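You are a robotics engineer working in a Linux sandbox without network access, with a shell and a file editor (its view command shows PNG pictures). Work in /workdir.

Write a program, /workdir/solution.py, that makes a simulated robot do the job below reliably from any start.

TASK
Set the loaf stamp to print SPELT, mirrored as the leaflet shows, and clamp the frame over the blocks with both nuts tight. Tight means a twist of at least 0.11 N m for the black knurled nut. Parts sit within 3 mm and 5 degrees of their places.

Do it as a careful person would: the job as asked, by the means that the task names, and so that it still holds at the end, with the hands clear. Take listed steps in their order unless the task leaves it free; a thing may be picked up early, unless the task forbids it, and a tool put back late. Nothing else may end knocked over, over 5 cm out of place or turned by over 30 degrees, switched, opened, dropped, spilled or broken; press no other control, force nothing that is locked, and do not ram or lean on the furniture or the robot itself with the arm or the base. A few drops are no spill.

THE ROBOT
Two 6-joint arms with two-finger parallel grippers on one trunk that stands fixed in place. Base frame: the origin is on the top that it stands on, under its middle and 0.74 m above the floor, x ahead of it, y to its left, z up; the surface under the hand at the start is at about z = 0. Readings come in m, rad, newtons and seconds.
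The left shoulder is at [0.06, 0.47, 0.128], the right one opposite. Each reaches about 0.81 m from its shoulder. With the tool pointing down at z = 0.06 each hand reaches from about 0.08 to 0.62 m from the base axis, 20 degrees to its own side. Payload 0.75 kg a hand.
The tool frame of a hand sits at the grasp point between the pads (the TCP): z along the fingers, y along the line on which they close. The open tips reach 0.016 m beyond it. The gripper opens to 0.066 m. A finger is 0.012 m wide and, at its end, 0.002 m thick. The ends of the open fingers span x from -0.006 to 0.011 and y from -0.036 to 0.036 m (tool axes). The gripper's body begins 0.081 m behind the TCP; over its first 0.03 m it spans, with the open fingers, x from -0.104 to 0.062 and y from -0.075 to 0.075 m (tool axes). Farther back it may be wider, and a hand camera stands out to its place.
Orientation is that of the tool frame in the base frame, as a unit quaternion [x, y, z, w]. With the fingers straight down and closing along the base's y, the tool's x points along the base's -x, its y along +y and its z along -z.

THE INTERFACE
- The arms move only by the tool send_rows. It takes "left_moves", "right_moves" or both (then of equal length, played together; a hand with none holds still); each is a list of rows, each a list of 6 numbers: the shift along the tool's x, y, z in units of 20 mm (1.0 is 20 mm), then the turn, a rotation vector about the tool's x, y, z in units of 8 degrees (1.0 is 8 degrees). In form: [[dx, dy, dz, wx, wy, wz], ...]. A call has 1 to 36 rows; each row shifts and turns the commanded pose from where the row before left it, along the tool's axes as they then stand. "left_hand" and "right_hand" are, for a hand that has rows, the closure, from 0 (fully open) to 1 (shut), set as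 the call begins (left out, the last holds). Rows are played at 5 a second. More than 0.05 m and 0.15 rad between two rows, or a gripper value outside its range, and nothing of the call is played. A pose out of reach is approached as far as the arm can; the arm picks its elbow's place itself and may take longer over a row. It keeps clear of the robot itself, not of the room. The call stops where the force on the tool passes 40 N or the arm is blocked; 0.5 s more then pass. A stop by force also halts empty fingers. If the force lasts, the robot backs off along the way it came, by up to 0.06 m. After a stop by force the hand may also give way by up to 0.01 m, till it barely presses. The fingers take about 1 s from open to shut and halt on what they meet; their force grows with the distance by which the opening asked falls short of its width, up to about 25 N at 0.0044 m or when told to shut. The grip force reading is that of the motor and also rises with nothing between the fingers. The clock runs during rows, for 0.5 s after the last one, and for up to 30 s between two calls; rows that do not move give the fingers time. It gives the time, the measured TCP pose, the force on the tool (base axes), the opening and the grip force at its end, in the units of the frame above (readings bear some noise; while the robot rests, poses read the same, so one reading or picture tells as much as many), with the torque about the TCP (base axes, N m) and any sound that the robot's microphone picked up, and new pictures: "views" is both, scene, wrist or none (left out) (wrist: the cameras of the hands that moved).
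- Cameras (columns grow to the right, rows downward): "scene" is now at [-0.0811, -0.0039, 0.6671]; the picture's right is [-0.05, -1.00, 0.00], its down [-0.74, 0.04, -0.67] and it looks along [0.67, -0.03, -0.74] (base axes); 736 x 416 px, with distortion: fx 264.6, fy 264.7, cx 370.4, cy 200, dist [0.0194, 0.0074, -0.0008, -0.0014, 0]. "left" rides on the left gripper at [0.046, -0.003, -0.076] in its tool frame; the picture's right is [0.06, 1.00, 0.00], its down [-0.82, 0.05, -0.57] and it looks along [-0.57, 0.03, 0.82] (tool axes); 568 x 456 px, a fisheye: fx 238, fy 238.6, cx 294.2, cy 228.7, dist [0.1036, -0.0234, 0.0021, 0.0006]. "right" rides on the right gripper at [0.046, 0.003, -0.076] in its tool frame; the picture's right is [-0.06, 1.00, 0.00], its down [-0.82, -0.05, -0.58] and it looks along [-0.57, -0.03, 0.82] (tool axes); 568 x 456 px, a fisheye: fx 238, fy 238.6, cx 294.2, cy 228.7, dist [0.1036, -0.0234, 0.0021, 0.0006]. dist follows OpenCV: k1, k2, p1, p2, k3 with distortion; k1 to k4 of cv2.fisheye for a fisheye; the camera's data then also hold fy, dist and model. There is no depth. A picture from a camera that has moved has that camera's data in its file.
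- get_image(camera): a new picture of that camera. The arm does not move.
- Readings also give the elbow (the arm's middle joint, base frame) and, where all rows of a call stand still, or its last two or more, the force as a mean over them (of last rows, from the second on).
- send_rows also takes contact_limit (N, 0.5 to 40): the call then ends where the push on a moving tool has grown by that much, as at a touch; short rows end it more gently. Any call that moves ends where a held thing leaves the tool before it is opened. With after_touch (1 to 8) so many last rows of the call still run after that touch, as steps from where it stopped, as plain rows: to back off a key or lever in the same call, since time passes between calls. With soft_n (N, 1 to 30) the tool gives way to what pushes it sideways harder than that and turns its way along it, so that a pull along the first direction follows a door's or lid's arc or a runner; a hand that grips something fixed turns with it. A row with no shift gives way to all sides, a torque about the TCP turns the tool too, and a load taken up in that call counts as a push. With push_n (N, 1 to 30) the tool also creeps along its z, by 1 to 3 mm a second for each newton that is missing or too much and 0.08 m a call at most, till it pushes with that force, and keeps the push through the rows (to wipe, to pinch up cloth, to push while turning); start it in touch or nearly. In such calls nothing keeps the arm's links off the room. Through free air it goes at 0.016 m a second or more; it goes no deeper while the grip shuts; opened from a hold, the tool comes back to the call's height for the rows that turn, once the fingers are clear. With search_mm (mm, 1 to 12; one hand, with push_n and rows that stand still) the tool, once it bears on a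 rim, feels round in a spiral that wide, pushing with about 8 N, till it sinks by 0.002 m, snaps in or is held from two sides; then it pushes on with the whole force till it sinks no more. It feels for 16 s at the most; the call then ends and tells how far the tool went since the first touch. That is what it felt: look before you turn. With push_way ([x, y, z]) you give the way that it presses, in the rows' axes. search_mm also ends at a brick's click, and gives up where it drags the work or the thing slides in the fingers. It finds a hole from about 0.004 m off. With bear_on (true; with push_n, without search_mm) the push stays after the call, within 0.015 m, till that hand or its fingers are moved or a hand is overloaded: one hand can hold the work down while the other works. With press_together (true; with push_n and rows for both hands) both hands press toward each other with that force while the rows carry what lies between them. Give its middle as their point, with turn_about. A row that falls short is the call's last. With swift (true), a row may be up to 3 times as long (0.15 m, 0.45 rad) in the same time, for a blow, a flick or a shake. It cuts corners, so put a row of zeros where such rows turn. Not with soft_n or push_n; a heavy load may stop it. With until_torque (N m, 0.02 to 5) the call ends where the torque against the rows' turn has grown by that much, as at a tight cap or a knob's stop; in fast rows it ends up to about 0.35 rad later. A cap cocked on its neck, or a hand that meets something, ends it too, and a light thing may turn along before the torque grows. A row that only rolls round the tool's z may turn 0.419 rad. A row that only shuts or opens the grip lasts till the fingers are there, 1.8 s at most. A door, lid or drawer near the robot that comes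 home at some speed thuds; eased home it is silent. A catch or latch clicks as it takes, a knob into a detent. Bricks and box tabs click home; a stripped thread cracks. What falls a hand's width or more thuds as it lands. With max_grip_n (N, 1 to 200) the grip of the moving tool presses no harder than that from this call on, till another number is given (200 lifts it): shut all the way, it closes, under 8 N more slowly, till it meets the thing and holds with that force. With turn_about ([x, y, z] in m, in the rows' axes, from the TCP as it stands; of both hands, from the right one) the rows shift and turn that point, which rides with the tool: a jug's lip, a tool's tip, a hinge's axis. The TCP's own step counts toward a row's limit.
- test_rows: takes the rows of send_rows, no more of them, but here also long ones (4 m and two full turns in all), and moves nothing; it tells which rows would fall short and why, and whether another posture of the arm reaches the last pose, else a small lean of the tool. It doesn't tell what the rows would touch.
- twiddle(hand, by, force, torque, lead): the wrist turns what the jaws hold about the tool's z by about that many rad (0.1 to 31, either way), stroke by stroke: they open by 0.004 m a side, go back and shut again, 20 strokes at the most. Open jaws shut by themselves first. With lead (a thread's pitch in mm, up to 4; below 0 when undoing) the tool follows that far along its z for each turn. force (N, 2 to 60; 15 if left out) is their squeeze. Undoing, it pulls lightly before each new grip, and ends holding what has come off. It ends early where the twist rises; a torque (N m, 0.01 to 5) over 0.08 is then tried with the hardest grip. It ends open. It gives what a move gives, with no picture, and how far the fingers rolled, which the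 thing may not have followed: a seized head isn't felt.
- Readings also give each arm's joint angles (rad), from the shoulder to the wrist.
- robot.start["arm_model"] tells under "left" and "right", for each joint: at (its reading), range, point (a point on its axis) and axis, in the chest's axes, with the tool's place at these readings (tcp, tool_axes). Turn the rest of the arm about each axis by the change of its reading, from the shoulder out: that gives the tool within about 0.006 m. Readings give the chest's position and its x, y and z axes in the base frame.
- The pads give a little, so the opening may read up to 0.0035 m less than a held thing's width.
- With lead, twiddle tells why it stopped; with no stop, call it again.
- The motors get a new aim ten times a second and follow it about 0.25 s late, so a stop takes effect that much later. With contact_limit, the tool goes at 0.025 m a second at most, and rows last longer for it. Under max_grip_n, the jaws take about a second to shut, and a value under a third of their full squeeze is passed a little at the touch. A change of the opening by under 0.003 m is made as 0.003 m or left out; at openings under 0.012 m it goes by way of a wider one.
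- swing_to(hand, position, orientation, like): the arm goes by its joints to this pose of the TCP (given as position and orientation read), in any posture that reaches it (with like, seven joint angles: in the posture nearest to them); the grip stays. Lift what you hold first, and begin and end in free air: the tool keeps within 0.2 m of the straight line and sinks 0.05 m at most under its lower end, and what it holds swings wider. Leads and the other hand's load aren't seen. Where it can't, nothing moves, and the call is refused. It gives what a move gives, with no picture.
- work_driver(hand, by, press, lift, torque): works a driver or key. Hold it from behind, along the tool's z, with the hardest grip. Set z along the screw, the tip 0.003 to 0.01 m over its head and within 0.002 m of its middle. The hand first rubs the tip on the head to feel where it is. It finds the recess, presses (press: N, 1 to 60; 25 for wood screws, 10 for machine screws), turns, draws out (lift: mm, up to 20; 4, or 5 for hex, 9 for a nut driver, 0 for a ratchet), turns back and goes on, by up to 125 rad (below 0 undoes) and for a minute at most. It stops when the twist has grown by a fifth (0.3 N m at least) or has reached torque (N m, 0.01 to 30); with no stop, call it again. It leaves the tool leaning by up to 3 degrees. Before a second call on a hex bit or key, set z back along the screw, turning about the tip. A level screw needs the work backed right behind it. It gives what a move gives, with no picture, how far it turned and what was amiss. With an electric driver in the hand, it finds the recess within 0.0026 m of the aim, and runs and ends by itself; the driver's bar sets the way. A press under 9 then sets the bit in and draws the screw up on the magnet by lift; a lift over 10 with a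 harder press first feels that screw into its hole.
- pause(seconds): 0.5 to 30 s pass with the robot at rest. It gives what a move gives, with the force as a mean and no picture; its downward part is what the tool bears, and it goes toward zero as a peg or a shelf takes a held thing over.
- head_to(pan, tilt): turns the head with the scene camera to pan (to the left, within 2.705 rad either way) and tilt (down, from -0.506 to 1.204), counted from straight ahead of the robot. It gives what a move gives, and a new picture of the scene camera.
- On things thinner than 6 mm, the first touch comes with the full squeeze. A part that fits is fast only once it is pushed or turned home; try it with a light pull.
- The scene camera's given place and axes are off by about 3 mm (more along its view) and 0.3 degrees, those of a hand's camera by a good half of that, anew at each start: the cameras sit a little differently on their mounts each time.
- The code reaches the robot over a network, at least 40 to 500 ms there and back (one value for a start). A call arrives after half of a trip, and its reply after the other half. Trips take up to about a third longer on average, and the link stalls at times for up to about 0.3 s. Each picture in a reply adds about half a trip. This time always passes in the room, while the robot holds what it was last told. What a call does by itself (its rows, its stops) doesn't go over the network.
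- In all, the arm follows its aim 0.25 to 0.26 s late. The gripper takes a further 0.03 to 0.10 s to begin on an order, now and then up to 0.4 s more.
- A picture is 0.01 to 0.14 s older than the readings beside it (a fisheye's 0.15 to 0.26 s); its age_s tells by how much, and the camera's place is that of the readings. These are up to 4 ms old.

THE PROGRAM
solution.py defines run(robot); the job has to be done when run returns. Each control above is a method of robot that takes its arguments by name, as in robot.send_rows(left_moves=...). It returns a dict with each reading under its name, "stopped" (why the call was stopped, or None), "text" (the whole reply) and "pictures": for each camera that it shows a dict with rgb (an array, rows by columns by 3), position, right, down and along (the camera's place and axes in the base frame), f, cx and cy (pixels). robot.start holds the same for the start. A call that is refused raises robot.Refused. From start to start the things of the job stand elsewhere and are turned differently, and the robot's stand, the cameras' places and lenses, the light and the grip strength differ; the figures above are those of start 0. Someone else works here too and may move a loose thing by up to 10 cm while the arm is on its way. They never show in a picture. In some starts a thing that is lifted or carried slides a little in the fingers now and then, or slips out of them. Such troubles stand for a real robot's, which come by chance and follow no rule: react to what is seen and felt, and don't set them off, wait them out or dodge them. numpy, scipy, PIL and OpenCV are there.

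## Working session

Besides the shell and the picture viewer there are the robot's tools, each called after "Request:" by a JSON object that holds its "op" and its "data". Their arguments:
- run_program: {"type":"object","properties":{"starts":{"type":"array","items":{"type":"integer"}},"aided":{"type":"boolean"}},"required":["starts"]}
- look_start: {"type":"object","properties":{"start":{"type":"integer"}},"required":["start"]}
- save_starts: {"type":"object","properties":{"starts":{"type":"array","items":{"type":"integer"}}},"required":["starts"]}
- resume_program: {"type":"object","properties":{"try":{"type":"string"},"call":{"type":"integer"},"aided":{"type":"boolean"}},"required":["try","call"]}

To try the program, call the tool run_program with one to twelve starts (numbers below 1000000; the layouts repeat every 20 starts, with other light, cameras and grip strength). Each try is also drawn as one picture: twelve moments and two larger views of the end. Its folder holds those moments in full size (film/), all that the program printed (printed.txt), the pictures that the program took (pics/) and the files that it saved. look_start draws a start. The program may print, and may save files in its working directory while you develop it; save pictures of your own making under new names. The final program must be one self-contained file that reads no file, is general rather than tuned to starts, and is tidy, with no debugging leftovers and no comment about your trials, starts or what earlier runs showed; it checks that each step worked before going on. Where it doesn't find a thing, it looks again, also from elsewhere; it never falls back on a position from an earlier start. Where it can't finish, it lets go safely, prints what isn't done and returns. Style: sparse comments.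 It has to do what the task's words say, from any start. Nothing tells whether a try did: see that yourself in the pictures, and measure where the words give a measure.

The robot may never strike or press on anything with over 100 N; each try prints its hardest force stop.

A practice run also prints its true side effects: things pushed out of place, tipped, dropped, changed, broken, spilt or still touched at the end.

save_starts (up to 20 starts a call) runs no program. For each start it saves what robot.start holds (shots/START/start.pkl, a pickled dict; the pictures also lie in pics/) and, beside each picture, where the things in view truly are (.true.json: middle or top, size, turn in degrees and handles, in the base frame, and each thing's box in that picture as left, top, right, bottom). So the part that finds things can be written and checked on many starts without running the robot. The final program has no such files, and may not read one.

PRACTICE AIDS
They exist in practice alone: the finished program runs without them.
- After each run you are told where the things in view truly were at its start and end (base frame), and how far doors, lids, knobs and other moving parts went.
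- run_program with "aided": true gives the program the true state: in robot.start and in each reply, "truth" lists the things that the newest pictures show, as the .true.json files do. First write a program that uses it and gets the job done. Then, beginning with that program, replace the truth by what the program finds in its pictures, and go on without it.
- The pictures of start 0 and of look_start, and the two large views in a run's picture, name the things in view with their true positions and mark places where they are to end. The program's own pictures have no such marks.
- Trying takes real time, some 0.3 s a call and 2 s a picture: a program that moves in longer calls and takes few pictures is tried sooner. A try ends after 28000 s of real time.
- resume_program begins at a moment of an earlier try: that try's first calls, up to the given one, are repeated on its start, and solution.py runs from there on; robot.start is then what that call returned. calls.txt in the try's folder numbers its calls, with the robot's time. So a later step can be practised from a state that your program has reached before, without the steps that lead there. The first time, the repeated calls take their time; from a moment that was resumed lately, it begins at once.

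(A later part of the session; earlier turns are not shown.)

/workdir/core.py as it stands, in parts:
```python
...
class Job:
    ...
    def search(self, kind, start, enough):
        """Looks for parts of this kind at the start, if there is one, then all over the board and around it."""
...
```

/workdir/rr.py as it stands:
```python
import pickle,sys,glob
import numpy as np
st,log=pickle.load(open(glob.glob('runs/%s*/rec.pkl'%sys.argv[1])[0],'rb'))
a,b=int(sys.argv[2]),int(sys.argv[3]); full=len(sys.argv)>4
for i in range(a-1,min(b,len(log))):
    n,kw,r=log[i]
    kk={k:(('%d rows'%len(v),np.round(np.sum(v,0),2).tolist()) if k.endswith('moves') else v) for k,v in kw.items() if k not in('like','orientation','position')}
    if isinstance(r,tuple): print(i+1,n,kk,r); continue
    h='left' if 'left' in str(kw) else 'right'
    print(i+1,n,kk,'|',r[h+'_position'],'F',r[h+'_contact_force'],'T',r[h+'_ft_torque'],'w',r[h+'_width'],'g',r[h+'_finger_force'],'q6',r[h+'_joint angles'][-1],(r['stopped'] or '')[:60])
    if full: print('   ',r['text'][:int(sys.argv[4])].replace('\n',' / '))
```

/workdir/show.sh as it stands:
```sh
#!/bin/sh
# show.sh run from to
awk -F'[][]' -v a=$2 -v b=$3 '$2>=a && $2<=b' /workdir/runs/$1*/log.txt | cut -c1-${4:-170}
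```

Request:
{"op": "run_program", "data": {"starts": [1,2,3,4,8,12,14,16], "aided": true}}

```text
start 1: the program ran to its end; ended at 1146 s after 382 calls; force stops 0; side effects: none; picture: runs/028_start1/film.png
truly, at the start (base frame, m): walnut stamp stock middle [0.365, 0.07, 0.038], turned -90.0 degrees; letter-p block middle [0.329, 0.276, 0.031], turned 24.0 degrees; wheat-ear block middle [0.445, 0.24, 0.031], turned -41.0 degrees; letter-t block middle [0.539, 0.273, 0.03], turned 81.0 degrees; letter-l block middle [0.326, -0.14, 0.03], turned -66.0 degrees; wheat-ear block middle [0.319, -0.239, 0.031], turned -97.0 degrees; letter-s block middle [0.432, -0.238, 0.031], turned -38.0 degrees; letter-e block middle [0.381, 0.387, 0.03], turned 3.0 degrees; keeper frame middle [0.478, 0.071, 0.016], turned 92.0 degrees; black knurled nut middle [0.475, -0.142, 0.019], turned -90.0 degrees; black knurled nut middle [0.487, -0.096, 0.019], turned -172.0 degrees; letter-y block middle [0.39, -0.13, 0.031], turned -94.0 degrees; loaf stamp board middle [0.37, 0.07, 0.006], turned -90.0 degrees; letter-o block middle [0.31, 0.335, 0.031], turned -93.0 degrees; loaf stamp leaflet middle [0.645, -0.17, 0.133], turned -90.0 degrees
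truly, at the end (base frame, m): walnut stamp stock middle [0.366, 0.07, 0.038], turned -90.0 degrees; letter-p block middle [0.367, 0.042, 0.053], turned -90.0 degrees; wheat-ear block middle [0.367, 0.154, 0.053], turned -90.0 degrees; letter-t block middle [0.367, 0.126, 0.052], turned -90.0 degrees; letter-l block middle [0.367, 0.099, 0.052], turned -90.0 degrees; wheat-ear block middle [0.366, -0.013, 0.053], turned -90.0 degrees; letter-s block middle [0.366, 0.015, 0.053], turned -90.0 degrees; letter-e block middle [0.367, 0.07, 0.052], turned -90.0 degrees; keeper frame middle [0.367, 0.071, 0.048], turned 90.0 degrees; black knurled nut middle [0.367, 0.186, 0.058], turned -105.0 degrees; black knurled nut middle [0.366, -0.046, 0.058], turned 168.0 degrees; letter-o block middle [0.31, 0.335, 0.031], turned -93.0 degrees; letter-y block middle [0.39, -0.13, 0.031], turned -94.0 degrees; loaf stamp board middle [0.37, 0.07, 0.006], turned -90.0 degrees; napkin middle [0.548, -0.566, 0.026], its own corners [[0.475, -0.494, 0.001], [0.531, -0.618, 0.001], [0.5, -0.659, 0.01], [0.69, -0.5, 0.003]], 23% lying open; dark trug handle middle [0.425, 0.69, 0.008], turned -90.0 degrees
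the block is not where it was
The stamp is set and clamped.
calls 382 t 1145.5 cpu 53 10:29 9:41 8:58 7:71 6:85 5:97 4:119 3:138 2:159 1:267 0:381

start 2: the program ran to its end; ended at 1032 s after 372 calls; force stops 0; side effects: none; picture: runs/028_start2/film.png
truly, at the start (base frame, m): walnut stamp stock middle [0.365, 0.07, 0.038], turned -90.0 degrees; letter-p block middle [0.31, 0.27, 0.031], turned -90.0 degrees; wheat-ear block middle [0.516, 0.365, 0.031], turned -67.0 degrees; letter-t block middle [0.442, 0.352, 0.03], turned -73.0 degrees; letter-l block middle [0.31, -0.13, 0.03], turned -88.0 degrees; wheat-ear block middle [0.309, -0.284, 0.031], turned 131.0 degrees; letter-s block middle [0.402, -0.256, 0.031], turned 96.0 degrees; letter-e block middle [0.353, 0.414, 0.03], turned 174.0 degrees; keeper frame middle [0.479, 0.092, 0.016], turned -103.0 degrees; black knurled nut middle [0.439, -0.079, 0.019], turned 12.0 degrees; black knurled nut middle [0.417, -0.191, 0.019], turned 134.0 degrees; letter-y block middle [0.39, -0.13, 0.031], turned -94.0 degrees; loaf stamp board middle [0.37, 0.07, 0.006], turned -90.0 degrees; letter-o block middle [0.31, 0.335, 0.031], turned -93.0 degrees; loaf stamp leaflet middle [0.645, -0.17, 0.133], turned -90.0 degrees
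truly, at the end (base frame, m): walnut stamp stock middle [0.365, 0.07, 0.038], turned -90.0 degrees; letter-p block middle [0.365, 0.042, 0.053], turned -90.0 degrees; wheat-ear block middle [0.365, 0.154, 0.053], turned -90.0 degrees; letter-t block middle [0.365, 0.126, 0.052], turned -90.0 degrees; letter-l block middle [0.365, 0.098, 0.052], turned -90.0 degrees; wheat-ear block middle [0.365, -0.013, 0.053], turned -90.0 degrees; letter-s block middle [0.364, 0.014, 0.053], turned 90.0 degrees; letter-e block middle [0.365, 0.07, 0.052], turned -90.0 degrees; keeper frame middle [0.365, 0.071, 0.048], turned -90.0 degrees; black knurled nut middle [0.364, -0.046, 0.058], turned -9.0 degrees; black knurled nut middle [0.366, 0.186, 0.058], turned 121.0 degrees; letter-o block middle [0.31, 0.335, 0.031], turned -93.0 degrees; letter-y block middle [0.39, -0.13, 0.031], turned -94.0 degrees; loaf stamp board middle [0.37, 0.07, 0.006], turned -90.0 degrees; napkin middle [0.548, -0.566, 0.026], its own corners [[0.475, -0.494, 0.001], [0.531, -0.618, 0.001], [0.5, -0.659, 0.01], [0.69, -0.5, 0.003]], 23% lying open; dark trug handle middle [0.425, 0.69, 0.008], turned -90.0 degrees
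the nut is not where it was
The stamp is set and clamped.
calls 372 t 1032.1 cpu 51 10:28 9:39 8:51 7:64 6:78 5:89 4:109 3:121 2:139 1:272 0:371

start 3: the program ran to its end; ended at 1112 s after 381 calls; force stops 0; side effects: none; picture: runs/028_start3/film.png
truly, at the start (base frame, m): walnut stamp stock middle [0.365, 0.07, 0.038], turned -90.0 degrees; letter-p block middle [0.31, 0.27, 0.031], turned -90.0 degrees; wheat-ear block middle [0.398, 0.241, 0.031], turned 85.0 degrees; letter-t block middle [0.404, 0.363, 0.03], turned 76.0 degrees; letter-l block middle [0.31, -0.13, 0.03], turned -88.0 degrees; wheat-ear block middle [0.318, -0.242, 0.031], turned 170.0 degrees; letter-s block middle [0.418, -0.295, 0.031], turned -25.0 degrees; letter-e block middle [0.441, 0.315, 0.03], turned 84.0 degrees; keeper frame middle [0.49, 0.136, 0.016], turned 96.0 degrees; black knurled nut middle [0.363, -0.185, 0.019], turned 114.0 degrees; black knurled nut middle [0.518, -0.273, 0.019], turned -9.0 degrees; letter-y block middle [0.39, -0.13, 0.031], turned -94.0 degrees; loaf stamp board middle [0.37, 0.07, 0.006], turned -90.0 degrees; loaf stamp leaflet middle [0.645, -0.17, 0.133], turned -90.0 degrees; letter-o block middle [0.31, 0.335, 0.031], turned -93.0 degrees
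truly, at the end (base frame, m): walnut stamp stock middle [0.365, 0.069, 0.038], turned -90.0 degrees; letter-p block middle [0.365, 0.04, 0.053], turned -90.0 degrees; wheat-ear block middle [0.365, 0.152, 0.053], turned -90.0 degrees; letter-t block middle [0.365, 0.124, 0.052], turned -90.0 degrees; letter-l block middle [0.365, 0.097, 0.052], turned -90.0 degrees; wheat-ear block middle [0.365, -0.015, 0.053], turned -90.0 degrees; letter-s block middle [0.364, 0.013, 0.053], turned -90.0 degrees; letter-e block middle [0.365, 0.068, 0.052], turned -90.0 degrees; keeper frame middle [0.365, 0.068, 0.048], turned 90.0 degrees; black knurled nut middle [0.364, -0.047, 0.058], turned 47.0 degrees; black knurled nut middle [0.365, 0.185, 0.058], turned -117.0 degrees; letter-o block middle [0.31, 0.335, 0.031], turned -93.0 degrees; letter-y block middle [0.39, -0.13, 0.031], turned -94.0 degrees; loaf stamp board middle [0.37, 0.07, 0.006], turned -90.0 degrees; napkin middle [0.548, -0.566, 0.026], its own corners [[0.475, -0.494, 0.001], [0.531, -0.617, 0.001], [0.5, -0.658, 0.01], [0.69, -0.5, 0.003]], 23% lying open; dark trug handle middle [0.425, 0.69, 0.008], turned -90.0 degrees
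the left arm stopped: stopped in row 5 (left hand): the held thing left the tool; the commanded pose is now the measured one
the frame slipped from the fingers
The stamp is set and clamped.
calls 381 t 1111.6 cpu 64 10:28 9:38 8:50 7:64 6:79 5:94 4:121 3:131 2:164 1:271 0:380

start 4: the program ran to its end; ended at 1150 s after 451 calls; force stops 0; side effects: none; picture: runs/028_start4/film.png
truly, at the start (base frame, m): walnut stamp stock middle [0.365, 0.07, 0.038], turned -90.0 degrees; letter-p block middle [0.31, 0.27, 0.031], turned -90.0 degrees; wheat-ear block middle [0.493, 0.353, 0.031], turned -4.0 degrees; letter-t block middle [0.377, 0.369, 0.03], turned -97.0 degrees; letter-l block middle [0.326, -0.201, 0.03], turned 178.0 degrees; wheat-ear block middle [0.308, -0.258, 0.031], turned 105.0 degrees; letter-s block middle [0.418, -0.177, 0.031], turned -67.0 degrees; letter-e block middle [0.381, 0.249, 0.03], turned -78.0 degrees; keeper frame middle [0.485, 0.04, 0.016], turned -90.0 degrees; black knurled nut middle [0.395, -0.288, 0.019], turned -7.0 degrees; black knurled nut middle [0.454, -0.227, 0.019], turned 170.0 degrees; letter-y block middle [0.39, -0.13, 0.031], turned -94.0 degrees; loaf stamp board middle [0.37, 0.07, 0.006], turned -90.0 degrees; letter-o block middle [0.31, 0.335, 0.031], turned -93.0 degrees; loaf stamp leaflet middle [0.647, -0.153, 0.133], turned -90.0 degrees
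truly, at the end (base frame, m): walnut stamp stock middle [0.365, 0.068, 0.038], turned -90.0 degrees; letter-p block middle [0.365, 0.04, 0.053], turned -90.0 degrees; wheat-ear block middle [0.366, 0.152, 0.053], turned -91.0 degrees; letter-t block middle [0.366, 0.124, 0.052], turned -90.0 degrees; letter-l block middle [0.365, 0.096, 0.052], turned -91.0 degrees; wheat-ear block middle [0.365, -0.015, 0.053], turned -90.0 degrees; letter-s block middle [0.365, 0.012, 0.053], turned -90.0 degrees; letter-e block middle [0.365, 0.069, 0.052], turned -91.0 degrees; keeper frame middle [0.366, 0.069, 0.048], turned -90.0 degrees; black knurled nut middle [0.366, 0.184, 0.058], turned -45.0 degrees; black knurled nut middle [0.365, -0.048, 0.058], turned 160.0 degrees; letter-o block middle [0.31, 0.335, 0.031], turned -93.0 degrees; letter-y block middle [0.39, -0.13, 0.031], turned -94.0 degrees; loaf stamp board middle [0.37, 0.07, 0.006], turned -90.0 degrees; napkin middle [0.548, -0.566, 0.026], its own corners [[0.475, -0.494, 0.001], [0.531, -0.617, 0.001], [0.5, -0.658, 0.01], [0.69, -0.5, 0.003]], 23% lying open; dark trug handle middle [0.425, 0.69, 0.008], turned -90.0 degrees
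The stamp is set and clamped.
calls 451 t 1150.5 cpu 52 10:29 9:40 8:59 7:75 6:90 5:107 4:153 3:164 2:186 1:344 0:450

start 8: the program ran to its end; ended at 1109 s after 378 calls; force stops 0; side effects: none; picture: runs/028_start8/film.png
truly, at the start (base frame, m): walnut stamp stock middle [0.365, 0.12, 0.038], turned -90.0 degrees; letter-p block middle [0.322, 0.296, 0.031], turned 78.0 degrees; wheat-ear block middle [0.511, 0.344, 0.031], turned -21.0 degrees; letter-t block middle [0.448, 0.303, 0.03], turned 118.0 degrees; letter-l block middle [0.31, -0.08, 0.03], turned -88.0 degrees; wheat-ear block middle [0.322, -0.234, 0.031], turned 132.0 degrees; letter-s block middle [0.492, -0.194, 0.031], turned 44.0 degrees; letter-e block middle [0.382, 0.442, 0.03], turned -114.0 degrees; keeper frame middle [0.478, 0.129, 0.016], turned 84.0 degrees; black knurled nut middle [0.497, -0.089, 0.019], turned -176.0 degrees; black knurled nut middle [0.402, -0.226, 0.019], turned 73.0 degrees; letter-y block middle [0.39, -0.08, 0.031], turned -94.0 degrees; loaf stamp board middle [0.37, 0.12, 0.006], turned -90.0 degrees; letter-o block middle [0.31, 0.385, 0.031], turned -93.0 degrees; loaf stamp leaflet middle [0.646, -0.108, 0.133], turned -90.0 degrees
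truly, at the end (base frame, m): walnut stamp stock middle [0.366, 0.12, 0.038], turned -90.0 degrees; letter-p block middle [0.366, 0.092, 0.053], turned -90.0 degrees; wheat-ear block middle [0.366, 0.204, 0.053], turned -90.0 degrees; letter-t block middle [0.366, 0.176, 0.052], turned -90.0 degrees; letter-l block middle [0.366, 0.148, 0.052], turned -90.0 degrees; wheat-ear block middle [0.365, 0.037, 0.053], turned -90.0 degrees; letter-s block middle [0.366, 0.065, 0.053], turned 90.0 degrees; letter-e block middle [0.366, 0.12, 0.052], turned -90.0 degrees; keeper frame middle [0.366, 0.12, 0.048], turned 90.0 degrees; black knurled nut middle [0.366, 0.004, 0.058], turned 169.0 degrees; black knurled nut middle [0.366, 0.236, 0.058], turned 58.0 degrees; letter-o block middle [0.31, 0.385, 0.031], turned -93.0 degrees; loaf stamp board middle [0.37, 0.12, 0.006], turned -90.0 degrees; napkin middle [0.548, -0.516, 0.026], its own corners [[0.475, -0.444, 0.001], [0.531, -0.568, 0.001], [0.5, -0.609, 0.01], [0.69, -0.45, 0.003]], 23% lying open; letter-y block middle [0.39, -0.08, 0.031], turned -94.0 degrees; dark trug handle middle [0.425, 0.74, 0.008], turned -90.0 degrees
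The stamp is set and clamped.
calls 378 t 1108.4 cpu 46 10:28 9:38 8:57 7:68 6:81 5:90 4:104 3:118 2:132 1:278 0:377

start 12: the program ran to its end; ended at 1069 s after 414 calls; force stops 0; side effects: none; picture: runs/028_start12/film.png
truly, at the start (base frame, m): walnut stamp stock middle [0.379, 0.1, 0.038], turned 92.0 degrees; letter-p block middle [0.31, 0.27, 0.031], turned -90.0 degrees; wheat-ear block middle [0.464, 0.389, 0.031], turned 38.0 degrees; letter-t block middle [0.511, 0.22, 0.03], turned -1.0 degrees; letter-l block middle [0.306, -0.094, 0.03], turned 0.0 degrees; wheat-ear block middle [0.329, -0.274, 0.031], turned -127.0 degrees; letter-s block middle [0.5, -0.139, 0.031], turned 115.0 degrees; letter-e block middle [0.347, 0.419, 0.03], turned -157.0 degrees; keeper frame middle [0.485, 0.04, 0.016], turned -90.0 degrees; black knurled nut middle [0.436, -0.28, 0.019], turned -91.0 degrees; black knurled nut middle [0.496, -0.263, 0.019], turned -72.0 degrees; letter-y block middle [0.39, -0.13, 0.031], turned -94.0 degrees; letter-o block middle [0.31, 0.335, 0.031], turned -93.0 degrees; loaf stamp board middle [0.37, 0.07, 0.006], turned -90.0 degrees; loaf stamp leaflet middle [0.645, -0.17, 0.133], turned -90.0 degrees
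truly, at the end (base frame, m): walnut stamp stock middle [0.378, 0.098, 0.038], turned 92.0 degrees; letter-p block middle [0.377, 0.126, 0.053], turned 92.0 degrees; wheat-ear block middle [0.375, 0.181, 0.053], turned 92.0 degrees; letter-t block middle [0.38, 0.042, 0.052], turned 92.0 degrees; letter-l block middle [0.379, 0.07, 0.052], turned 92.0 degrees; wheat-ear block middle [0.381, 0.014, 0.053], turned 92.0 degrees; letter-s block middle [0.376, 0.153, 0.053], turned 92.0 degrees; letter-e block middle [0.378, 0.098, 0.052], turned 92.0 degrees; keeper frame middle [0.377, 0.099, 0.048], turned -88.0 degrees; black knurled nut middle [0.382, -0.018, 0.058], turned -101.0 degrees; black knurled nut middle [0.374, 0.214, 0.058], turned -87.0 degrees; letter-o block middle [0.31, 0.335, 0.031], turned -93.0 degrees; letter-y block middle [0.39, -0.13, 0.031], turned -94.0 degrees; loaf stamp board middle [0.37, 0.07, 0.006], turned -90.0 degrees; napkin middle [0.548, -0.566, 0.026], its own corners [[0.475, -0.494, 0.001], [0.531, -0.617, 0.001], [0.5, -0.658, 0.01], [0.69, -0.5, 0.003]], 23% lying open; dark trug handle middle [0.425, 0.69, 0.008], turned -90.0 degrees
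The stamp is set and clamped.
calls 414 t 1069.4 cpu 52 10:29 9:49 8:62 7:84 6:102 5:118 4:146 3:165 2:179 1:287 0:413

start 14: the program ran to its end; ended at 1060 s after 398 calls; force stops 0; side effects: none; picture: runs/028_start14/film.png
truly, at the start (base frame, m): walnut stamp stock middle [0.33, 0.156, 0.038], turned 96.0 degrees; letter-p block middle [0.31, 0.37, 0.031], turned -90.0 degrees; wheat-ear block middle [0.435, 0.378, 0.031], turned -38.0 degrees; letter-t block middle [0.456, 0.308, 0.03], turned -16.0 degrees; letter-l block middle [0.31, -0.03, 0.03], turned -88.0 degrees; wheat-ear block middle [0.31, -0.095, 0.031], turned 88.0 degrees; letter-s block middle [0.41, -0.155, 0.031], turned -101.0 degrees; letter-e block middle [0.508, 0.357, 0.03], turned 98.0 degrees; keeper frame middle [0.485, 0.14, 0.016], turned -90.0 degrees; black knurled nut middle [0.493, -0.167, 0.019], turned 165.0 degrees; black knurled nut middle [0.474, -0.064, 0.019], turned -67.0 degrees; letter-y block middle [0.39, -0.03, 0.031], turned -94.0 degrees; loaf stamp board middle [0.37, 0.17, 0.006], turned -90.0 degrees; letter-o block middle [0.31, 0.435, 0.031], turned -93.0 degrees; loaf stamp leaflet middle [0.645, -0.07, 0.133], turned -90.0 degrees
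truly, at the end (base frame, m): walnut stamp stock middle [0.332, 0.156, 0.038], turned 96.0 degrees; letter-p block middle [0.329, 0.184, 0.053], turned 96.0 degrees; wheat-ear block middle [0.323, 0.239, 0.053], turned 96.0 degrees; letter-t block middle [0.338, 0.1, 0.052], turned 96.0 degrees; letter-l block middle [0.335, 0.128, 0.052], turned 96.0 degrees; wheat-ear block middle [0.34, 0.073, 0.053], turned 96.0 degrees; letter-s block middle [0.326, 0.211, 0.053], turned -84.0 degrees; letter-e block middle [0.332, 0.156, 0.052], turned 96.0 degrees; keeper frame middle [0.332, 0.155, 0.048], turned -84.0 degrees; black knurled nut middle [0.343, 0.041, 0.058], turned 152.0 degrees; black knurled nut middle [0.32, 0.271, 0.058], turned -98.0 degrees; letter-o block middle [0.31, 0.435, 0.031], turned -93.0 degrees; loaf stamp board middle [0.37, 0.17, 0.006], turned -90.0 degrees; napkin middle [0.548, -0.466, 0.026], its own corners [[0.475, -0.394, 0.001], [0.531, -0.517, 0.001], [0.5, -0.558, 0.01], [0.69, -0.4, 0.003]], 23% lying open; letter-y block middle [0.39, -0.03, 0.031], turned -94.0 degrees
The stamp is set and clamped.
calls 398 t 1060.3 cpu 51 10:28 9:54 8:73 7:95 6:109 5:124 4:136 3:149 2:167 1:271 0:397

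start 16: the program ran to its end; ended at 1130 s after 397 calls; force stops 0; side effects: none; picture: runs/028_start16/film.png
truly, at the start (base frame, m): walnut stamp stock middle [0.365, 0.12, 0.038], turned -90.0 degrees; letter-p block middle [0.31, 0.32, 0.031], turned -90.0 degrees; wheat-ear block middle [0.521, 0.404, 0.031], turned 136.0 degrees; letter-t block middle [0.392, 0.418, 0.03], turned 50.0 degrees; letter-l block middle [0.327, -0.05, 0.03], turned -91.0 degrees; wheat-ear block middle [0.31, -0.145, 0.031], turned 88.0 degrees; letter-s block middle [0.366, -0.244, 0.031], turned 17.0 degrees; letter-e block middle [0.491, 0.279, 0.03], turned 16.0 degrees; keeper frame middle [0.485, 0.09, 0.016], turned -90.0 degrees; black knurled nut middle [0.509, -0.141, 0.019], turned 37.0 degrees; black knurled nut middle [0.451, -0.173, 0.019], turned -62.0 degrees; loaf stamp board middle [0.37, 0.12, 0.006], turned -90.0 degrees; letter-y block middle [0.39, -0.08, 0.031], turned -94.0 degrees; letter-o block middle [0.31, 0.385, 0.031], turned -93.0 degrees; loaf stamp leaflet middle [0.645, -0.12, 0.133], turned -90.0 degrees
truly, at the end (base frame, m): walnut stamp stock middle [0.366, 0.121, 0.038], turned -90.0 degrees; letter-p block middle [0.366, 0.093, 0.053], turned -91.0 degrees; wheat-ear block middle [0.366, 0.205, 0.053], turned -90.0 degrees; letter-t block middle [0.366, 0.177, 0.052], turned -90.0 degrees; letter-l block middle [0.366, 0.149, 0.052], turned -90.0 degrees; wheat-ear block middle [0.365, 0.037, 0.053], turned -90.0 degrees; letter-s block middle [0.366, 0.065, 0.053], turned 90.0 degrees; letter-e block middle [0.366, 0.12, 0.052], turned -90.0 degrees; keeper frame middle [0.366, 0.121, 0.048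], turned -90.0 degrees; black knurled nut middle [0.366, 0.237, 0.058], turned 16.0 degrees; black knurled nut middle [0.365, 0.005, 0.058], turned -76.0 degrees; letter-o block middle [0.31, 0.385, 0.031], turned -93.0 degrees; loaf stamp board middle [0.37, 0.12, 0.006], turned -90.0 degrees; napkin middle [0.548, -0.516, 0.026], its own corners [[0.475, -0.444, 0.001], [0.531, -0.568, 0.001], [0.5, -0.609, 0.01], [0.69, -0.45, 0.003]], 23% lying open; letter-y block middle [0.39, -0.08, 0.031], turned -94.0 degrees; dark trug handle middle [0.425, 0.74, 0.008], turned -90.0 degrees
the left arm stopped: stopped in row 5 (left hand): the held thing left the tool; the commanded pose is now the measured one
the frame slipped from the fingers
the fingers missed the frame
The stamp is set and clamped.
calls 397 t 1130.0 cpu 78 10:29 9:42 8:55 7:70 6:87 5:96 4:108 3:119 2:161 1:300 0:396
```

```bash
cd /workdir; ./show.sh 028_start3 131 164; echo; ./show.sh 028_start16 119 161
```

```text
[131]   stock 0.88 448 [0.6 0.5 0. ][-0.3  0.   0.2] walnut sta d[ 0.9 -2.5  0. ] yaw 0.3 tilt 0.3/0
[131]   see block T 0.91 like 0.94 True letter-t b d[-0.2 -2.8  0.7] yaw 0.1 tilt 0.7/0
[131]   SEATED -2 [ 0.4 -0.   0. ][-0.4 -0.3 -0.2]
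[131] checkpoint 3
[132]   stock 0.88 640 [-0.1  0.9  0.1][0.2 0.3 0.4] walnut sta d[ 1.4 -1.8  0.1] yaw 0.5 tilt 0.4/0
[132]   see block ear 0.92 like 0.91 True wheat-ear  d[ 0.2 -2.1  0.9] yaw 0.5 tilt 1.3/0
[132]   SEATED -3 [-0.  -0.2  0.7][ 0.5  0.8 -0. ]
[132]   see block ear 0.96 like 0.91 True wheat-ear  d[ 1.6 -1.2 -0.5] yaw 0.2 tilt 0.5/0
[132]   SEATED 3 [-0.4 -0.4  0.3][ 0.3 -0.5 -0.4]
[132]   see block S 0.98 like 0.94 True letter-s b d[ 1.8 -1.7 -0.8] yaw 0.6 tilt 0.6/0
[132]   SEATED 2 [ 0.1 -0.  -0.2][-0.3  0.1  0.1]
[132]   see block P 0.94 like 0.94 True letter-p b d[ 1.4 -2.  -0.7] yaw -0.1 tilt 0.8/0
[132]   SEATED 1 [ 0.1 -0.5 -0.2][-0.9 -0.  -0.6]
[132]   see block E 0.96 like 0.93 True letter-e b d[ 0.9 -1.8  1. ] yaw 0.8 tilt 0.5/0
[132]   SEATED 0 [ 0.  -0.7  0.2][-0.6 -0.1  0.3]
[132]   see block L 0.96 like 0.92 True letter-l b d[-0.1 -2.1  1.5] yaw 0.3 tilt 1.0/0
[132]   SEATED -1 [0.4 0.1 0.6][ 0.8 -0.4 -0.2]
[132]   see block T 0.89 like 0.95 True letter-t b d[-0.  -1.7  0.5] yaw 1.0 tilt 1.1/0
[132]   SEATED -2 [-0.3 -0.1 -0.6][-0.8  0.5  0.5]
[132] PLAN frame None at [490. 135.  11.] left turn 0 lean 0 cost 0.0 to [365.  68.  44.] final
[133]   see frame None 0.97  True keeper fra d[-0.3 -1.2 -1.6] yaw -0.2 tilt 0.1/0
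[142]   grip w 53.5 miss [ 0.7 -0.5  1.7]
[143] PRINT the left arm stopped: stopped in row 5 (left hand): the held thing left the tool; the commanded pose is now the measured one
[143] PRINT the frame slipped from the fingers
[145] spots [(0.29, array([498.,  48.,  30.])), (0.24, array([479., 209.,  30.]))]
[149]     hyp votes 0.69 share 0.88 ink 0.00 keeper fra d[ 0.9 -0.1 -1. ] yaw 0.6 tilt 0.9/0
[149]     hyp votes 0.54 share 0.88 ink 0.00 keeper fra d[ 0.6 -0.  -0.7] yaw 0.6 tilt 0.6/0
[149]   EXAMINED frame [498.  48.  30.] 4 (None, 'keeper fra d[ 0.9 -0.1 -1. ] yaw 0.6 tilt 0.9/0')
[149] PLAN frame None at [491. 136.  11.] left turn 180 lean 0 cost 0.0 to [365.  68.  44.] final
[151]   see frame None 0.98  True keeper fra d[-0.4 -0.6 -0.7] yaw 0.7 tilt 0.6/0
[154]   grip w 53.5 miss [-0.1 -0.   1.6]
[155]   held 0.88  [ 0.1 -0.1  0.7][ 0.9 -0.1 -0. ] keeper fra d[-0.1 -1.8  0.1] yaw 0.2 tilt 0.6/1
[155]   stock 0.88 447 [ 1.3 -0.  -0.3][-0.2  0.1  0.1] walnut sta d[ 0.4 -3.2 -0.3] yaw 0.2 tilt 0.2/0
[157]   stock 0.95 468 [ 0.  -0.1 -0.5][-0.2 -0.  -0. ] walnut sta d[ 0.3 -3.3 -0.5] yaw 0.1 tilt 0.3/0
[158]   stock 0.95 40 [-0.7  0.9  0.6][-0.  -0.4  0.3] walnut sta d[ 1.3 -2.6  0.6] yaw 0.4 tilt 0.4/0
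[159]   stock 0.98 235 [-0.7  2.  -0.7][ 0.5 -0.5 -0. ] walnut sta d[ 2.4 -2.6 -0.7] yaw 0.1 tilt 0.7/0
[159]   SIDE True [1.7 0.6 0.6][ 0.  -0.1 -0. ] keeper fra d[ 1.4 -2.2 -1.2] yaw 0.5 tilt 0.7/1 walnut sta d[ 2.4 -2.6 -0.7] yaw 0.1 tilt 0.7/0
[159]   held 0.93  [-0.1 -0.   0.3][ 0.2  0.2 -0.1] keeper fra d[-0.8 -3.1 -1.3] yaw 0.4 tilt 0.2/1
[159]   stock 0.95 468 [-0.  -0.  -0.5][-0.2 -0.   0. ] walnut sta d[ 0.3 -3.3 -0.5] yaw 0.1 tilt 0.3/0
[160]   hover [ 0.3 -0.5 28.5][ 0.1 -0.  -0. ] F [-1.1, 3.0, -4.0]
[161]   hover [ 1.3  0.5 11.9][0.  0.1 0. ] F [1.7, -2.1, -2.7]
[162]   hover [1.4 0.8 1. ][0.1 0.1 0. ] F [1.6, -2.1, 2.5]
[164]   stock 0.92 642 [-0.5 -0.1 -0.3][-0.4  0.1 -0. ] walnut sta d[ 0.2 -2.7 -0.3] yaw 0.1 tilt 0.4/0
[164]   see frame None 0.97  True keeper fra d[-0.2 -2.5 -0.5] yaw 0.1 tilt 0.5/0
[164]   SEATED frame [ 0.7  0.5 -0.1][0.  0.3 0. ]
[164] checkpoint 2
[164] PLAN nut None at [ 367. -188.   12.] right turn 90 lean 0 cost 0.0 to [366. -50.  52.] final

[119]   stock 0.85 447 [-0.1  0.   0.3][-0.1 -0.1  0. ] walnut sta d[2.7 3.1 0.3] yaw -0.1 tilt 0.2/0
[119]   see block T 0.93 like 0.94 True letter-t b d[2.  3.2 1. ] yaw -0.3 tilt 0.2/0
[119]   SEATED -2 [-0.1  0.1  0. ][-0.1  0.  -0.1]
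[119] checkpoint 3
[120]   stock 0.76 687 [-0.3 -1.3 -0.3][0.  0.2 0.1] walnut sta d[ 1.4  3.4 -0.3] yaw -0.0 tilt 0.2/0
[120]   see block ear 0.92 like 0.91 True wheat-ear  d[0.1 3.2 0.3] yaw 0.2 tilt 1.5/0
[120]   SEATED -3 [-0.3 -0.1  0.6][0.5 1.2 0.2]
[120]   see block ear 0.97 like 0.92 True wheat-ear  d[ 0.9  3.6 -0.8] yaw -0.2 tilt 0.5/0
[120]   SEATED 3 [-0.1 -0.3  0.2][ 0.4 -0.5 -0.2]
[120]   see block S 0.96 like 0.96 True letter-s b d[ 1.4  3.5 -1.1] yaw -0.1 tilt 0.3/0
[120]   SEATED 2 [ 0.1 -0.2 -0.2][-0.3  0.1 -0.1]
[120]   see block P 0.91 like 0.96 True letter-p b d[ 1.2  3.1 -1.3] yaw -0.8 tilt 1.3/0
[120]   SEATED 1 [ 0.3 -0.6 -0.6][-1.3 -0.2 -0.8]
[120]   see block E 0.96 like 0.95 True letter-e b d[0.3 3.2 0.2] yaw 0.3 tilt 0.8/0
[120]   SEATED 0 [ 0.1 -0.3 -0.2][-0.6  0.4  0.3]
[120]   see block L 0.93 like 0.95 True letter-l b d[-0.   3.1  1.3] yaw -0.5 tilt 0.9/0
[120]   SEATED -1 [ 0.5 -0.2  0.9][ 0.8 -0.7 -0.4]
[120]   see block T 0.89 like 0.96 True letter-t b d[ 0.6  4.  -0.1] yaw 0.9 tilt 1.6/0
[120]   SEATED -2 [-1.  -0.2 -0.7][-1.1  0.9  0.9]
[120] PLAN frame None at [488.  93.  12.] left turn 180 lean 0 cost 1.5 to [368. 123.  44.] final
[121]   see frame None 0.81  True keeper fra d[2.5 2.7 0.2] yaw -0.1 tilt 1.1/0
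[125]   grip w 53.3 miss [ 0.8 -0.4  0.2]
[126] PRINT the left arm stopped: stopped in row 5 (left hand): the held thing left the tool; the commanded pose is now the measured one
[126] PRINT the frame slipped from the fingers
[128] spots [(0.24, array([484.,  15.,  30.])), (0.23, array([484., 178.,  30.]))]
[132]     hyp votes 0.60 share 0.75 ink 0.00 keeper fra d[ 3.2 -6.8 -0. ] yaw -0.6 tilt 1.0/0
[132]     hyp votes 0.58 share 0.86 ink 0.00 keeper fra d[3.2 2.5 0.2] yaw -0.6 tilt 1.0/0
[132]     hyp votes 0.56 share 0.86 ink 0.00 keeper fra d[ 4.3  2.2 -1. ] yaw -0.6 tilt 2.1/0
[132]     hyp votes 0.56 share 0.80 ink 0.00 keeper fra d[ 3.  -1.3  0.7] yaw -0.3 tilt 1.1/0
[132]     hyp votes 0.56 share 0.86 ink 0.00 keeper fra d[3.2 2.5 0.2] yaw -0.6 tilt 1.0/0
[132]   EXAMINED frame [484.  15.  30.] 4 (None, 'keeper fra d[3.2 2.5 0.2] yaw -0.6 tilt 1.0/0')
[132] PLAN frame None at [487.  95.  12.] left turn 0 lean 0 cost 0.0 to [368. 123.  44.] final
[134]   see frame None 0.93  True keeper fra d[2.3 2.2 0.8] yaw -0.5 tilt 1.0/0
[139]   grip w 10.6 miss [ 0.5 -0.7 -0.2]
[141] PRINT the fingers missed the frame
[146] spots [(0.3, array([466., 285.,  30.])), (0.26, array([463.,  79.,  30.]))]
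[150]     hyp votes 0.77 share 0.90 ink 0.00 keeper fra d[ 2.9  3.3 -0.3] yaw -0.1 tilt 0.9/0
[150]     hyp votes 0.76 share 0.89 ink 0.00 keeper fra d[ 2.9  3.2 -0.4] yaw -0.1 tilt 0.9/0
[150]     hyp votes 0.74 share 0.90 ink 0.00 keeper fra d[ 2.9  3.3 -0.3] yaw -0.1 tilt 0.9/0
[150]     hyp votes 0.72 share 0.90 ink 0.00 keeper fra d[ 2.9  3.3 -0.3] yaw -0.1 tilt 0.9/0
[150]     hyp votes 0.72 share 0.89 ink 0.00 keeper fra d[ 3.   3.2 -0.5] yaw -0.1 tilt 1.0/0
[150]     hyp votes 0.71 share 0.73 ink 0.00 keeper fra d[ 2.1 17.9  0.8] yaw -0.1 tilt 0.3/0
[150]     hyp votes 0.67 share 0.61 ink 0.00 keeper fra d[2.5 1.7 1.4] yaw -0.1 tilt 11.4/0
[150]     hyp votes 0.66 share 0.90 ink 0.00 keeper fra d[ 2.9  3.3 -0.3] yaw -0.1 tilt 0.9/0
[150]     hyp votes 0.65 share 0.72 ink 0.00 keeper fra d[ 2.4 19.4  0.6] yaw -0.1 tilt 0.1/0
[150]     hyp votes 0.65 share 0.89 ink 0.00 keeper fra d[ 3.2  3.  -0.7] yaw -0.1 tilt 1.2/0
[150]   EXAMINED frame [466. 285.  30.] 4 (None, 'keeper fra d[ 2.9  3.3 -0.3] yaw -0.1 tilt 0.9/0')
[150] PLAN frame None at [466. 166.  12.] left turn 0 lean 0 cost 0.0 to [368. 122.  44.] final
[151]   see frame None 0.85  True keeper fra d[2.6 3.4 0.1] yaw -0.2 tilt 1.0/0
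[154]   grip w 53.3 miss [ 0.8 -0.1  0.3]
[155]   held 0.78  [-0.1  0.1  1.3][0.4 0.  0. ] keeper fra d[2.3 2.6 1. ] yaw -0.0 tilt 0.5/0
[155]   stock 0.68 461 [-1.  -0.2  0.2][-0.1 -0.1 -0.2] walnut sta d[2.5 3.  0.2] yaw -0.2 tilt 0.2/0
[156]   stock 0.99 426 [-0.2  0.3  0.2][-0.1  0.1  0. ] walnut sta d[2.8 3.2 0.2] yaw -0.1 tilt 0.1/0
[157]   stock 0.83 78 [-0.1 -1.8 -3.2][ 0.8 -0.5  0.4] walnut sta d[ 1.1  3.2 -3.2] yaw 0.3 tilt 1.0/0
[157]   SIDE True [0.2 0.8 0.8][-0.   0.1 -0.1] keeper fra d[ 0.1  3.  -1.7] yaw 0.4 tilt 1.0/0 walnut sta d[ 1.1  3.2 -3.2] yaw 0.3 tilt 1.0/0
[157]   held 0.84  [-0.2  0.2 -0.2][-0.1 -0.2 -0.1] keeper fra d[1.9 2.8 0.6] yaw 0.0 tilt 0.1/0
[157]   stock 0.99 427 [0.  0.  0.2][-0.1  0.1  0. ] walnut sta d[2.8 3.2 0.2] yaw -0.1 tilt 0.1/0
[157]   hover [ 0.4 -0.  28.4][0.1 0.1 0.2] F [1.8, -1.6, -1.6]
[158]   hover [-0.5 -0.7 11.6][-0.1  0.1  0.2] F [-4.1, 4.5, -4.6]
[159]   hover [-0.2 -0.   0.5][ 0.1 -0.1  0.1] F [-1.1, -0.5, 1.6]
[161]   stock 0.95 669 [ 0.6 -0.5  0. ][-0.2 -0.  -0. ] walnut sta d[2.3 2.6 0. ] yaw -0.2 tilt 0.2/0
[161]   see frame None 1.00  True keeper fra d[2.5 3.5 0.4] yaw -0.0 tilt 0.2/0
[161]   SEATED frame [-0.8  0.1  0.4][ 0.1 -0.2  0.1]
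[161] checkpoint 2
[161] PLAN nut None at [ 452. -172.   12.] right turn 0 lean 0 cost 0.0 to [256.   2.  12.] RELAY
```

View /workdir/runs/028_start16/film.png

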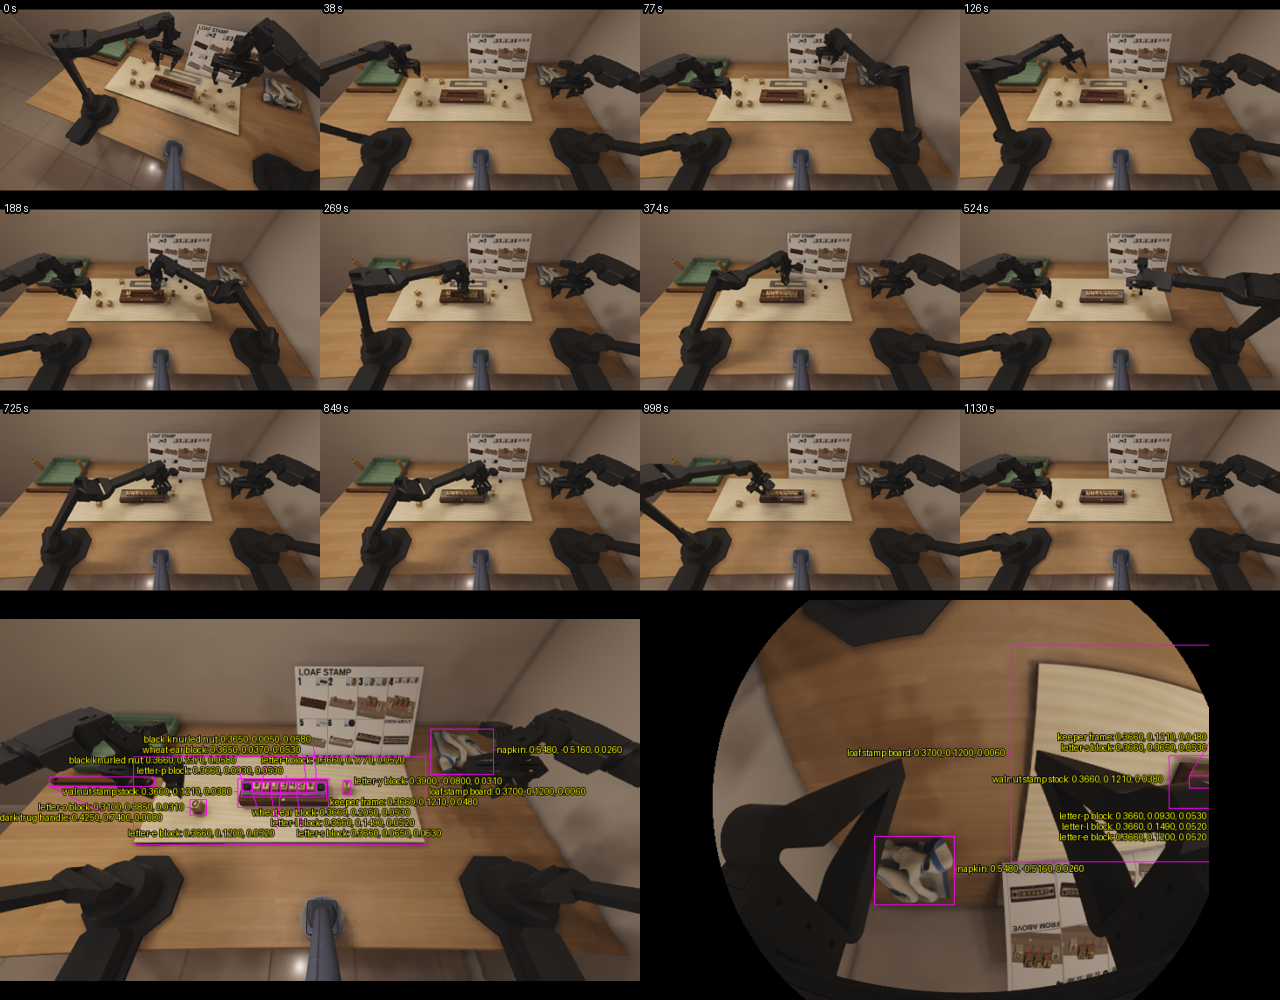

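```bash
cd /workdir && python3 rr.py 028_start3 139 144 420; echo; python3 rr.py 028_start16 123 127 420; grep -l "slipped\|left the tool" runs/*/printed.txt
```

```text
139 send_rows {'left_moves': ('5 rows', [-0.03, 0.02, 0.01, -0.0, -0.01, -0.0])} | [0.4895, 0.1286, 0.0288] F [-2.5, 1.7, -0.6] T [-0.11, -0.18, -0.04] w 0.066 g 0.5 q6 2.395 
    t: 428.7 / left_position: [0.4895, 0.1286, 0.0288] / left_orientation: [0.748, -0.663, 0.028, -0.026] / left_contact_force: [-2.5, 1.7, -0.6] / left_ft_torque: [-0.11, -0.18, -0.04] / left_width: 0.066 / left_finger_force: 0.5 / left_joint angles: [0.689, 0.747, 0.0, 1.093, -0.052, 1.244, 2.395] / left_elbow: [0.2509, 0.312, 0.3079] / right_position: [0.2498, -0.3838, 0.188] / right_orientation: [0.021, 0.999, -0.031, -0.016] / right_cont
140 send_rows {'left_moves': ('5 rows', [-0.03, 0.02, 0.01, -0.0, -0.01, 0.0])} | [0.4894, 0.1296, 0.0287] F [-6.8, 4.9, -1.3] T [-0.1, -0.23, -0.05] w 0.066 g 0.5 q6 2.395 
    t: 430.4 / left_position: [0.4894, 0.1296, 0.0287] / left_orientation: [0.747, -0.663, 0.025, -0.027] / left_contact_force: [-6.8, 4.9, -1.3] / left_ft_torque: [-0.1, -0.23, -0.05] / left_width: 0.066 / left_finger_force: 0.5 / left_joint angles: [0.689, 0.747, 0.0, 1.093, -0.056, 1.248, 2.395] / left_elbow: [0.2509, 0.312, 0.3079] / right_position: [0.2498, -0.3838, 0.188] / right_orientation: [0.021, 0.999, -0.031, -0.016] / right_conta
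141 send_rows {'left_moves': ('5 rows', [-0.01, 0.02, 0.01, -0.0, 0.0, 0.0])} | [0.4899, 0.1292, 0.0286] F [-0.4, 0.4, 1.9] T [-0.01, -0.2, -0.04] w 0.0658 g 0.1 q6 2.393 
    t: 432.2 / left_position: [0.4899, 0.1292, 0.0286] / left_orientation: [0.747, -0.663, 0.027, -0.027] / left_contact_force: [-0.4, 0.4, 1.9] / left_ft_torque: [-0.01, -0.2, -0.04] / left_width: 0.0658 / left_finger_force: 0.1 / left_joint angles: [0.689, 0.747, 0.0, 1.093, -0.052, 1.244, 2.393] / left_elbow: [0.2508, 0.3129, 0.308] / right_position: [0.2498, -0.3838, 0.188] / right_orientation: [0.021, 0.999, -0.031, -0.016] / right_conta
142 send_rows {'left_moves': ('4 rows', [0.0, 0.0, 0.0, 0.0, 0.0, 0.0]), 'left_hand': 1.0} | [0.4899, 0.1291, 0.0287] F [0.1, 0.6, 0.3] T [0.01, -0.05, 0.03] w 0.0535 g 33.1 q6 2.393 
    t: 434.0 / left_position: [0.4899, 0.1291, 0.0287] / left_orientation: [0.747, -0.663, 0.028, -0.026] / left_contact_force: [0.1, 0.6, 0.3] / left_mean force: [-0.03, 0.37, 0.19] / left_ft_torque: [0.01, -0.05, 0.03] / left_width: 0.0535 / left_finger_force: 33.1 / left_joint angles: [0.689, 0.747, 0.0, 1.093, -0.052, 1.244, 2.393] / left_elbow: [0.2508, 0.3129, 0.308] / right_position: [0.2498, -0.3838, 0.188] / right_orientation: [0.021
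143 send_rows {'left_moves': ('16 rows', [2.85, 6.19, -4.39, -0.06, 0.19, 0.65]), 'views': 'wrist'} | [0.4907, 0.1284, 0.121] F [-2.2, 2.1, -1.4] T [-0.02, -0.1, 0.0] w 0.0 g 24.7 q6 2.393 stopped in row 5 (left hand): the held thing left the tool; 
    t: 436.2 / left_position: [0.4907, 0.1284, 0.121] / left_orientation: [0.752, -0.658, 0.025, -0.026] / left_contact_force: [-2.2, 2.1, -1.4] / left_ft_torque: [-0.02, -0.1, 0.0] / left_width: 0.0 / left_finger_force: 24.7 / left_joint angles: [0.689, 0.702, 0.0, 0.866, -0.051, 1.522, 2.393] / left_elbow: [0.244, 0.3178, 0.3191] / right_position: [0.2498, -0.3838, 0.188] / right_orientation: [0.021, 0.999, -0.031, -0.016] / right_contact_f
144 swing_to {'hand': 'left'} | [0.4907, 0.1287, 0.1185] F [9.4, -7.7, 3.0] T [0.04, 0.19, 0.0] w 0.0 g 24.1 q6 2.393 
    t: 437.4 / left_position: [0.4907, 0.1287, 0.1185] / left_orientation: [0.752, -0.658, 0.025, -0.027] / left_contact_force: [9.4, -7.7, 3.0] / left_ft_torque: [0.04, 0.19, 0.0] / left_width: 0.0 / left_finger_force: 24.1 / left_joint angles: [0.689, 0.702, 0.0, 0.873, -0.052, 1.515, 2.393] / left_elbow: [0.2449, 0.318, 0.3191] / right_position: [0.2498, -0.3838, 0.188] / right_orientation: [0.021, 0.999, -0.031, -0.016] / right_contact_fo

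123 send_rows {'left_moves': ('6 rows', [0.0, -0.09, 1.19, 0.0, -0.0, 0.02])} | [0.4848, 0.0927, 0.03] F [5.2, -5.1, 0.6] T [0.15, 0.09, 0.01] w 0.0658 g 0.2 q6 -0.742 
    t: 376.2 / left_position: [0.4848, 0.0927, 0.03] / left_orientation: [0.678, 0.735, 0.021, 0.021] / left_contact_force: [5.2, -5.1, 0.6] / left_ft_torque: [0.15, 0.09, 0.01] / left_width: 0.0658 / left_finger_force: 0.2 / left_joint angles: [0.742, 0.85, 0.0, 0.895, -0.044, 1.356, -0.742] / left_elbow: [0.2551, 0.2911, 0.281] / right_position: [0.2493, -0.3783, 0.1947] / right_orientation: [0.001, 0.999, 0.033, -0.01] / right_contact_forc
124 send_rows {'left_moves': ('5 rows', [0.02, -0.01, -0.01, 0.0, 0.0, 0.0])} | [0.4853, 0.0927, 0.027] F [8.0, -8.2, 1.1] T [0.21, 0.09, -0.01] w 0.0657 g 0.0 q6 -0.747 
    t: 377.9 / left_position: [0.4853, 0.0927, 0.027] / left_orientation: [0.68, 0.733, 0.021, 0.019] / left_contact_force: [8.0, -8.2, 1.1] / left_ft_torque: [0.21, 0.09, -0.01] / left_width: 0.0657 / left_finger_force: 0.0 / left_joint angles: [0.74, 0.853, 0.0, 0.897, -0.044, 1.351, -0.747] / left_elbow: [0.256, 0.291, 0.2801] / right_position: [0.2493, -0.3783, 0.1947] / right_orientation: [0.001, 0.999, 0.033, -0.01] / right_contact_forc
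125 send_rows {'left_moves': ('4 rows', [0.0, 0.0, 0.0, 0.0, 0.0, 0.0]), 'left_hand': 1.0} | [0.4853, 0.0926, 0.027] F [7.8, -8.3, 1.0] T [0.31, 0.21, 0.02] w 0.0533 g 32.9 q6 -0.747 
    t: 379.5 / left_position: [0.4853, 0.0926, 0.027] / left_orientation: [0.68, 0.733, 0.021, 0.021] / left_contact_force: [7.8, -8.3, 1.0] / left_mean force: [8.61, -8.01, 1.37] / left_ft_torque: [0.31, 0.21, 0.02] / left_width: 0.0533 / left_finger_force: 32.9 / left_joint angles: [0.74, 0.853, 0.0, 0.899, -0.044, 1.349, -0.747] / left_elbow: [0.256, 0.291, 0.2801] / right_position: [0.2493, -0.3783, 0.1947] / right_orientation: [0.001, 0.
126 send_rows {'left_moves': ('16 rows', [1.95, -5.62, -4.12, 0.04, -0.06, 0.05]), 'views': 'wrist'} | [0.4858, 0.092, 0.0996] F [8.3, -8.9, 2.7] T [0.13, 0.15, 0.04] w 0.0 g 13.9 q6 -0.749 stopped in row 5 (left hand): the held thing left the tool; 
    t: 381.2 / left_position: [0.4858, 0.092, 0.0996] / left_orientation: [0.677, 0.736, 0.021, 0.019] / left_contact_force: [8.3, -8.9, 2.7] / left_ft_torque: [0.13, 0.15, 0.04] / left_width: 0.0 / left_finger_force: 13.9 / left_joint angles: [0.742, 0.833, 0.0, 0.693, -0.044, 1.578, -0.749] / left_elbow: [0.2531, 0.2929, 0.2859] / right_position: [0.2493, -0.3783, 0.1947] / right_orientation: [0.001, 0.999, 0.033, -0.01] / right_contact_for
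127 swing_to {'hand': 'left'} | [0.4858, 0.0921, 0.0992] F [6.2, -5.8, 1.8] T [0.13, 0.1, 0.05] w 0.0 g 24.9 q6 -0.749 
    t: 382.2 / left_position: [0.4858, 0.0921, 0.0992] / left_orientation: [0.677, 0.736, 0.021, 0.019] / left_contact_force: [6.2, -5.8, 1.8] / left_ft_torque: [0.13, 0.1, 0.05] / left_width: 0.0 / left_finger_force: 24.9 / left_joint angles: [0.742, 0.833, 0.0, 0.695, -0.044, 1.576, -0.749] / left_elbow: [0.2531, 0.2929, 0.2859] / right_position: [0.2493, -0.3783, 0.1947] / right_orientation: [0.001, 0.999, 0.033, -0.01] / right_contact_for
runs/021_start1/printed.txt
runs/023_start4/printed.txt
runs/028_start16/printed.txt
runs/028_start3/printed.txt
```

```bash
cd /workdir && cat > stat.py <<'EOF'
import sys,glob,re
for d in sorted(sum([glob.glob('runs/%s*'%a) for a in sys.argv[1:]],[])):
    try: L=open(d+'/log.txt').read().split('\n')
    except Exception: continue
    # count tries per lower: sequences of hovers
    tries=[];cur=None
    for l in L:
        m=re.search(r'PLAN (\w+) (\w+).* (left|right) turn (\d+) lean (-?\d+).* (final|RELAY)',l)
        if m and m[6]=='final': cur=[m[2] if m[1]=='block' else m[1],0,m[5]]; tries.append(cur)
        m=re.search(r'hover \[\s*(\S+)\s+(\S+)\s+(\S+?)\s*\]',l)
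        if m and cur:
            z=float(m[3]); rim={'frame':26,'nut':12}.get(cur[0],10)
            if z>rim+1.2 : cur[1]+=1
    print(d[5:],' '.join('%s:%d%s'%(a,b,'' if c=='0' else '@'+c) for a,b,c in tries),'| strokes',sum('stroke' in l for l in L))
EOF
mv stat.py st.py; python3 st.py 027 028
```

```text
027_start11 ear:1 ear:1 S:1@10 P:1 E:1 L:1 T:1 frame:1@20 nut:1 nut:1 | strokes 67
027_start13 ear:1 ear:1 S:2@10 P:1 E:1 L:1 T:1 frame:1@-15 nut:0 nut:1 | strokes 66
027_start15 ear:1 ear:1 S:1 P:1@20 E:1 L:2 T:1 frame:1@35 nut:1 nut:0 nut:1 | strokes 67
028_start1 ear:1 ear:1 S:1@10 P:1 E:1 L:1 T:0 T:1 frame:1@10 nut:1 nut:1 | strokes 68
028_start12 ear:1@10 ear:1 S:1 P:1 E:1 L:1 T:1 frame:1@20 nut:1 nut:1 | strokes 66
028_start14 ear:2@20 ear:1 S:1 P:1 E:1 L:1 T:1 frame:1 nut:1 nut:2 | strokes 66
028_start16 ear:1 ear:1@10 S:1@20 P:2 E:1 L:1@10 T:1 frame:0 frame:0 frame:1 nut:4 nut:1 | strokes 65
028_start2 ear:1 ear:1 S:1@10 P:1 E:1 L:1 T:1 frame:1 nut:0 nut:1 nut:1 | strokes 64
028_start3 ear:1 ear:1 S:0@10 P:1 E:1 L:1 T:1 frame:0 frame:1 nut:1 nut:1 | strokes 67
028_start4 ear:1 ear:1 S:1@10 P:1 E:1 L:3 T:1 frame:1@15 nut:3 nut:1 | strokes 67
028_start8 ear:1 ear:1@10 S:1@20 P:1 E:1 L:1@20 T:1 frame:1 nut:4 nut:1 | strokes 65
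```

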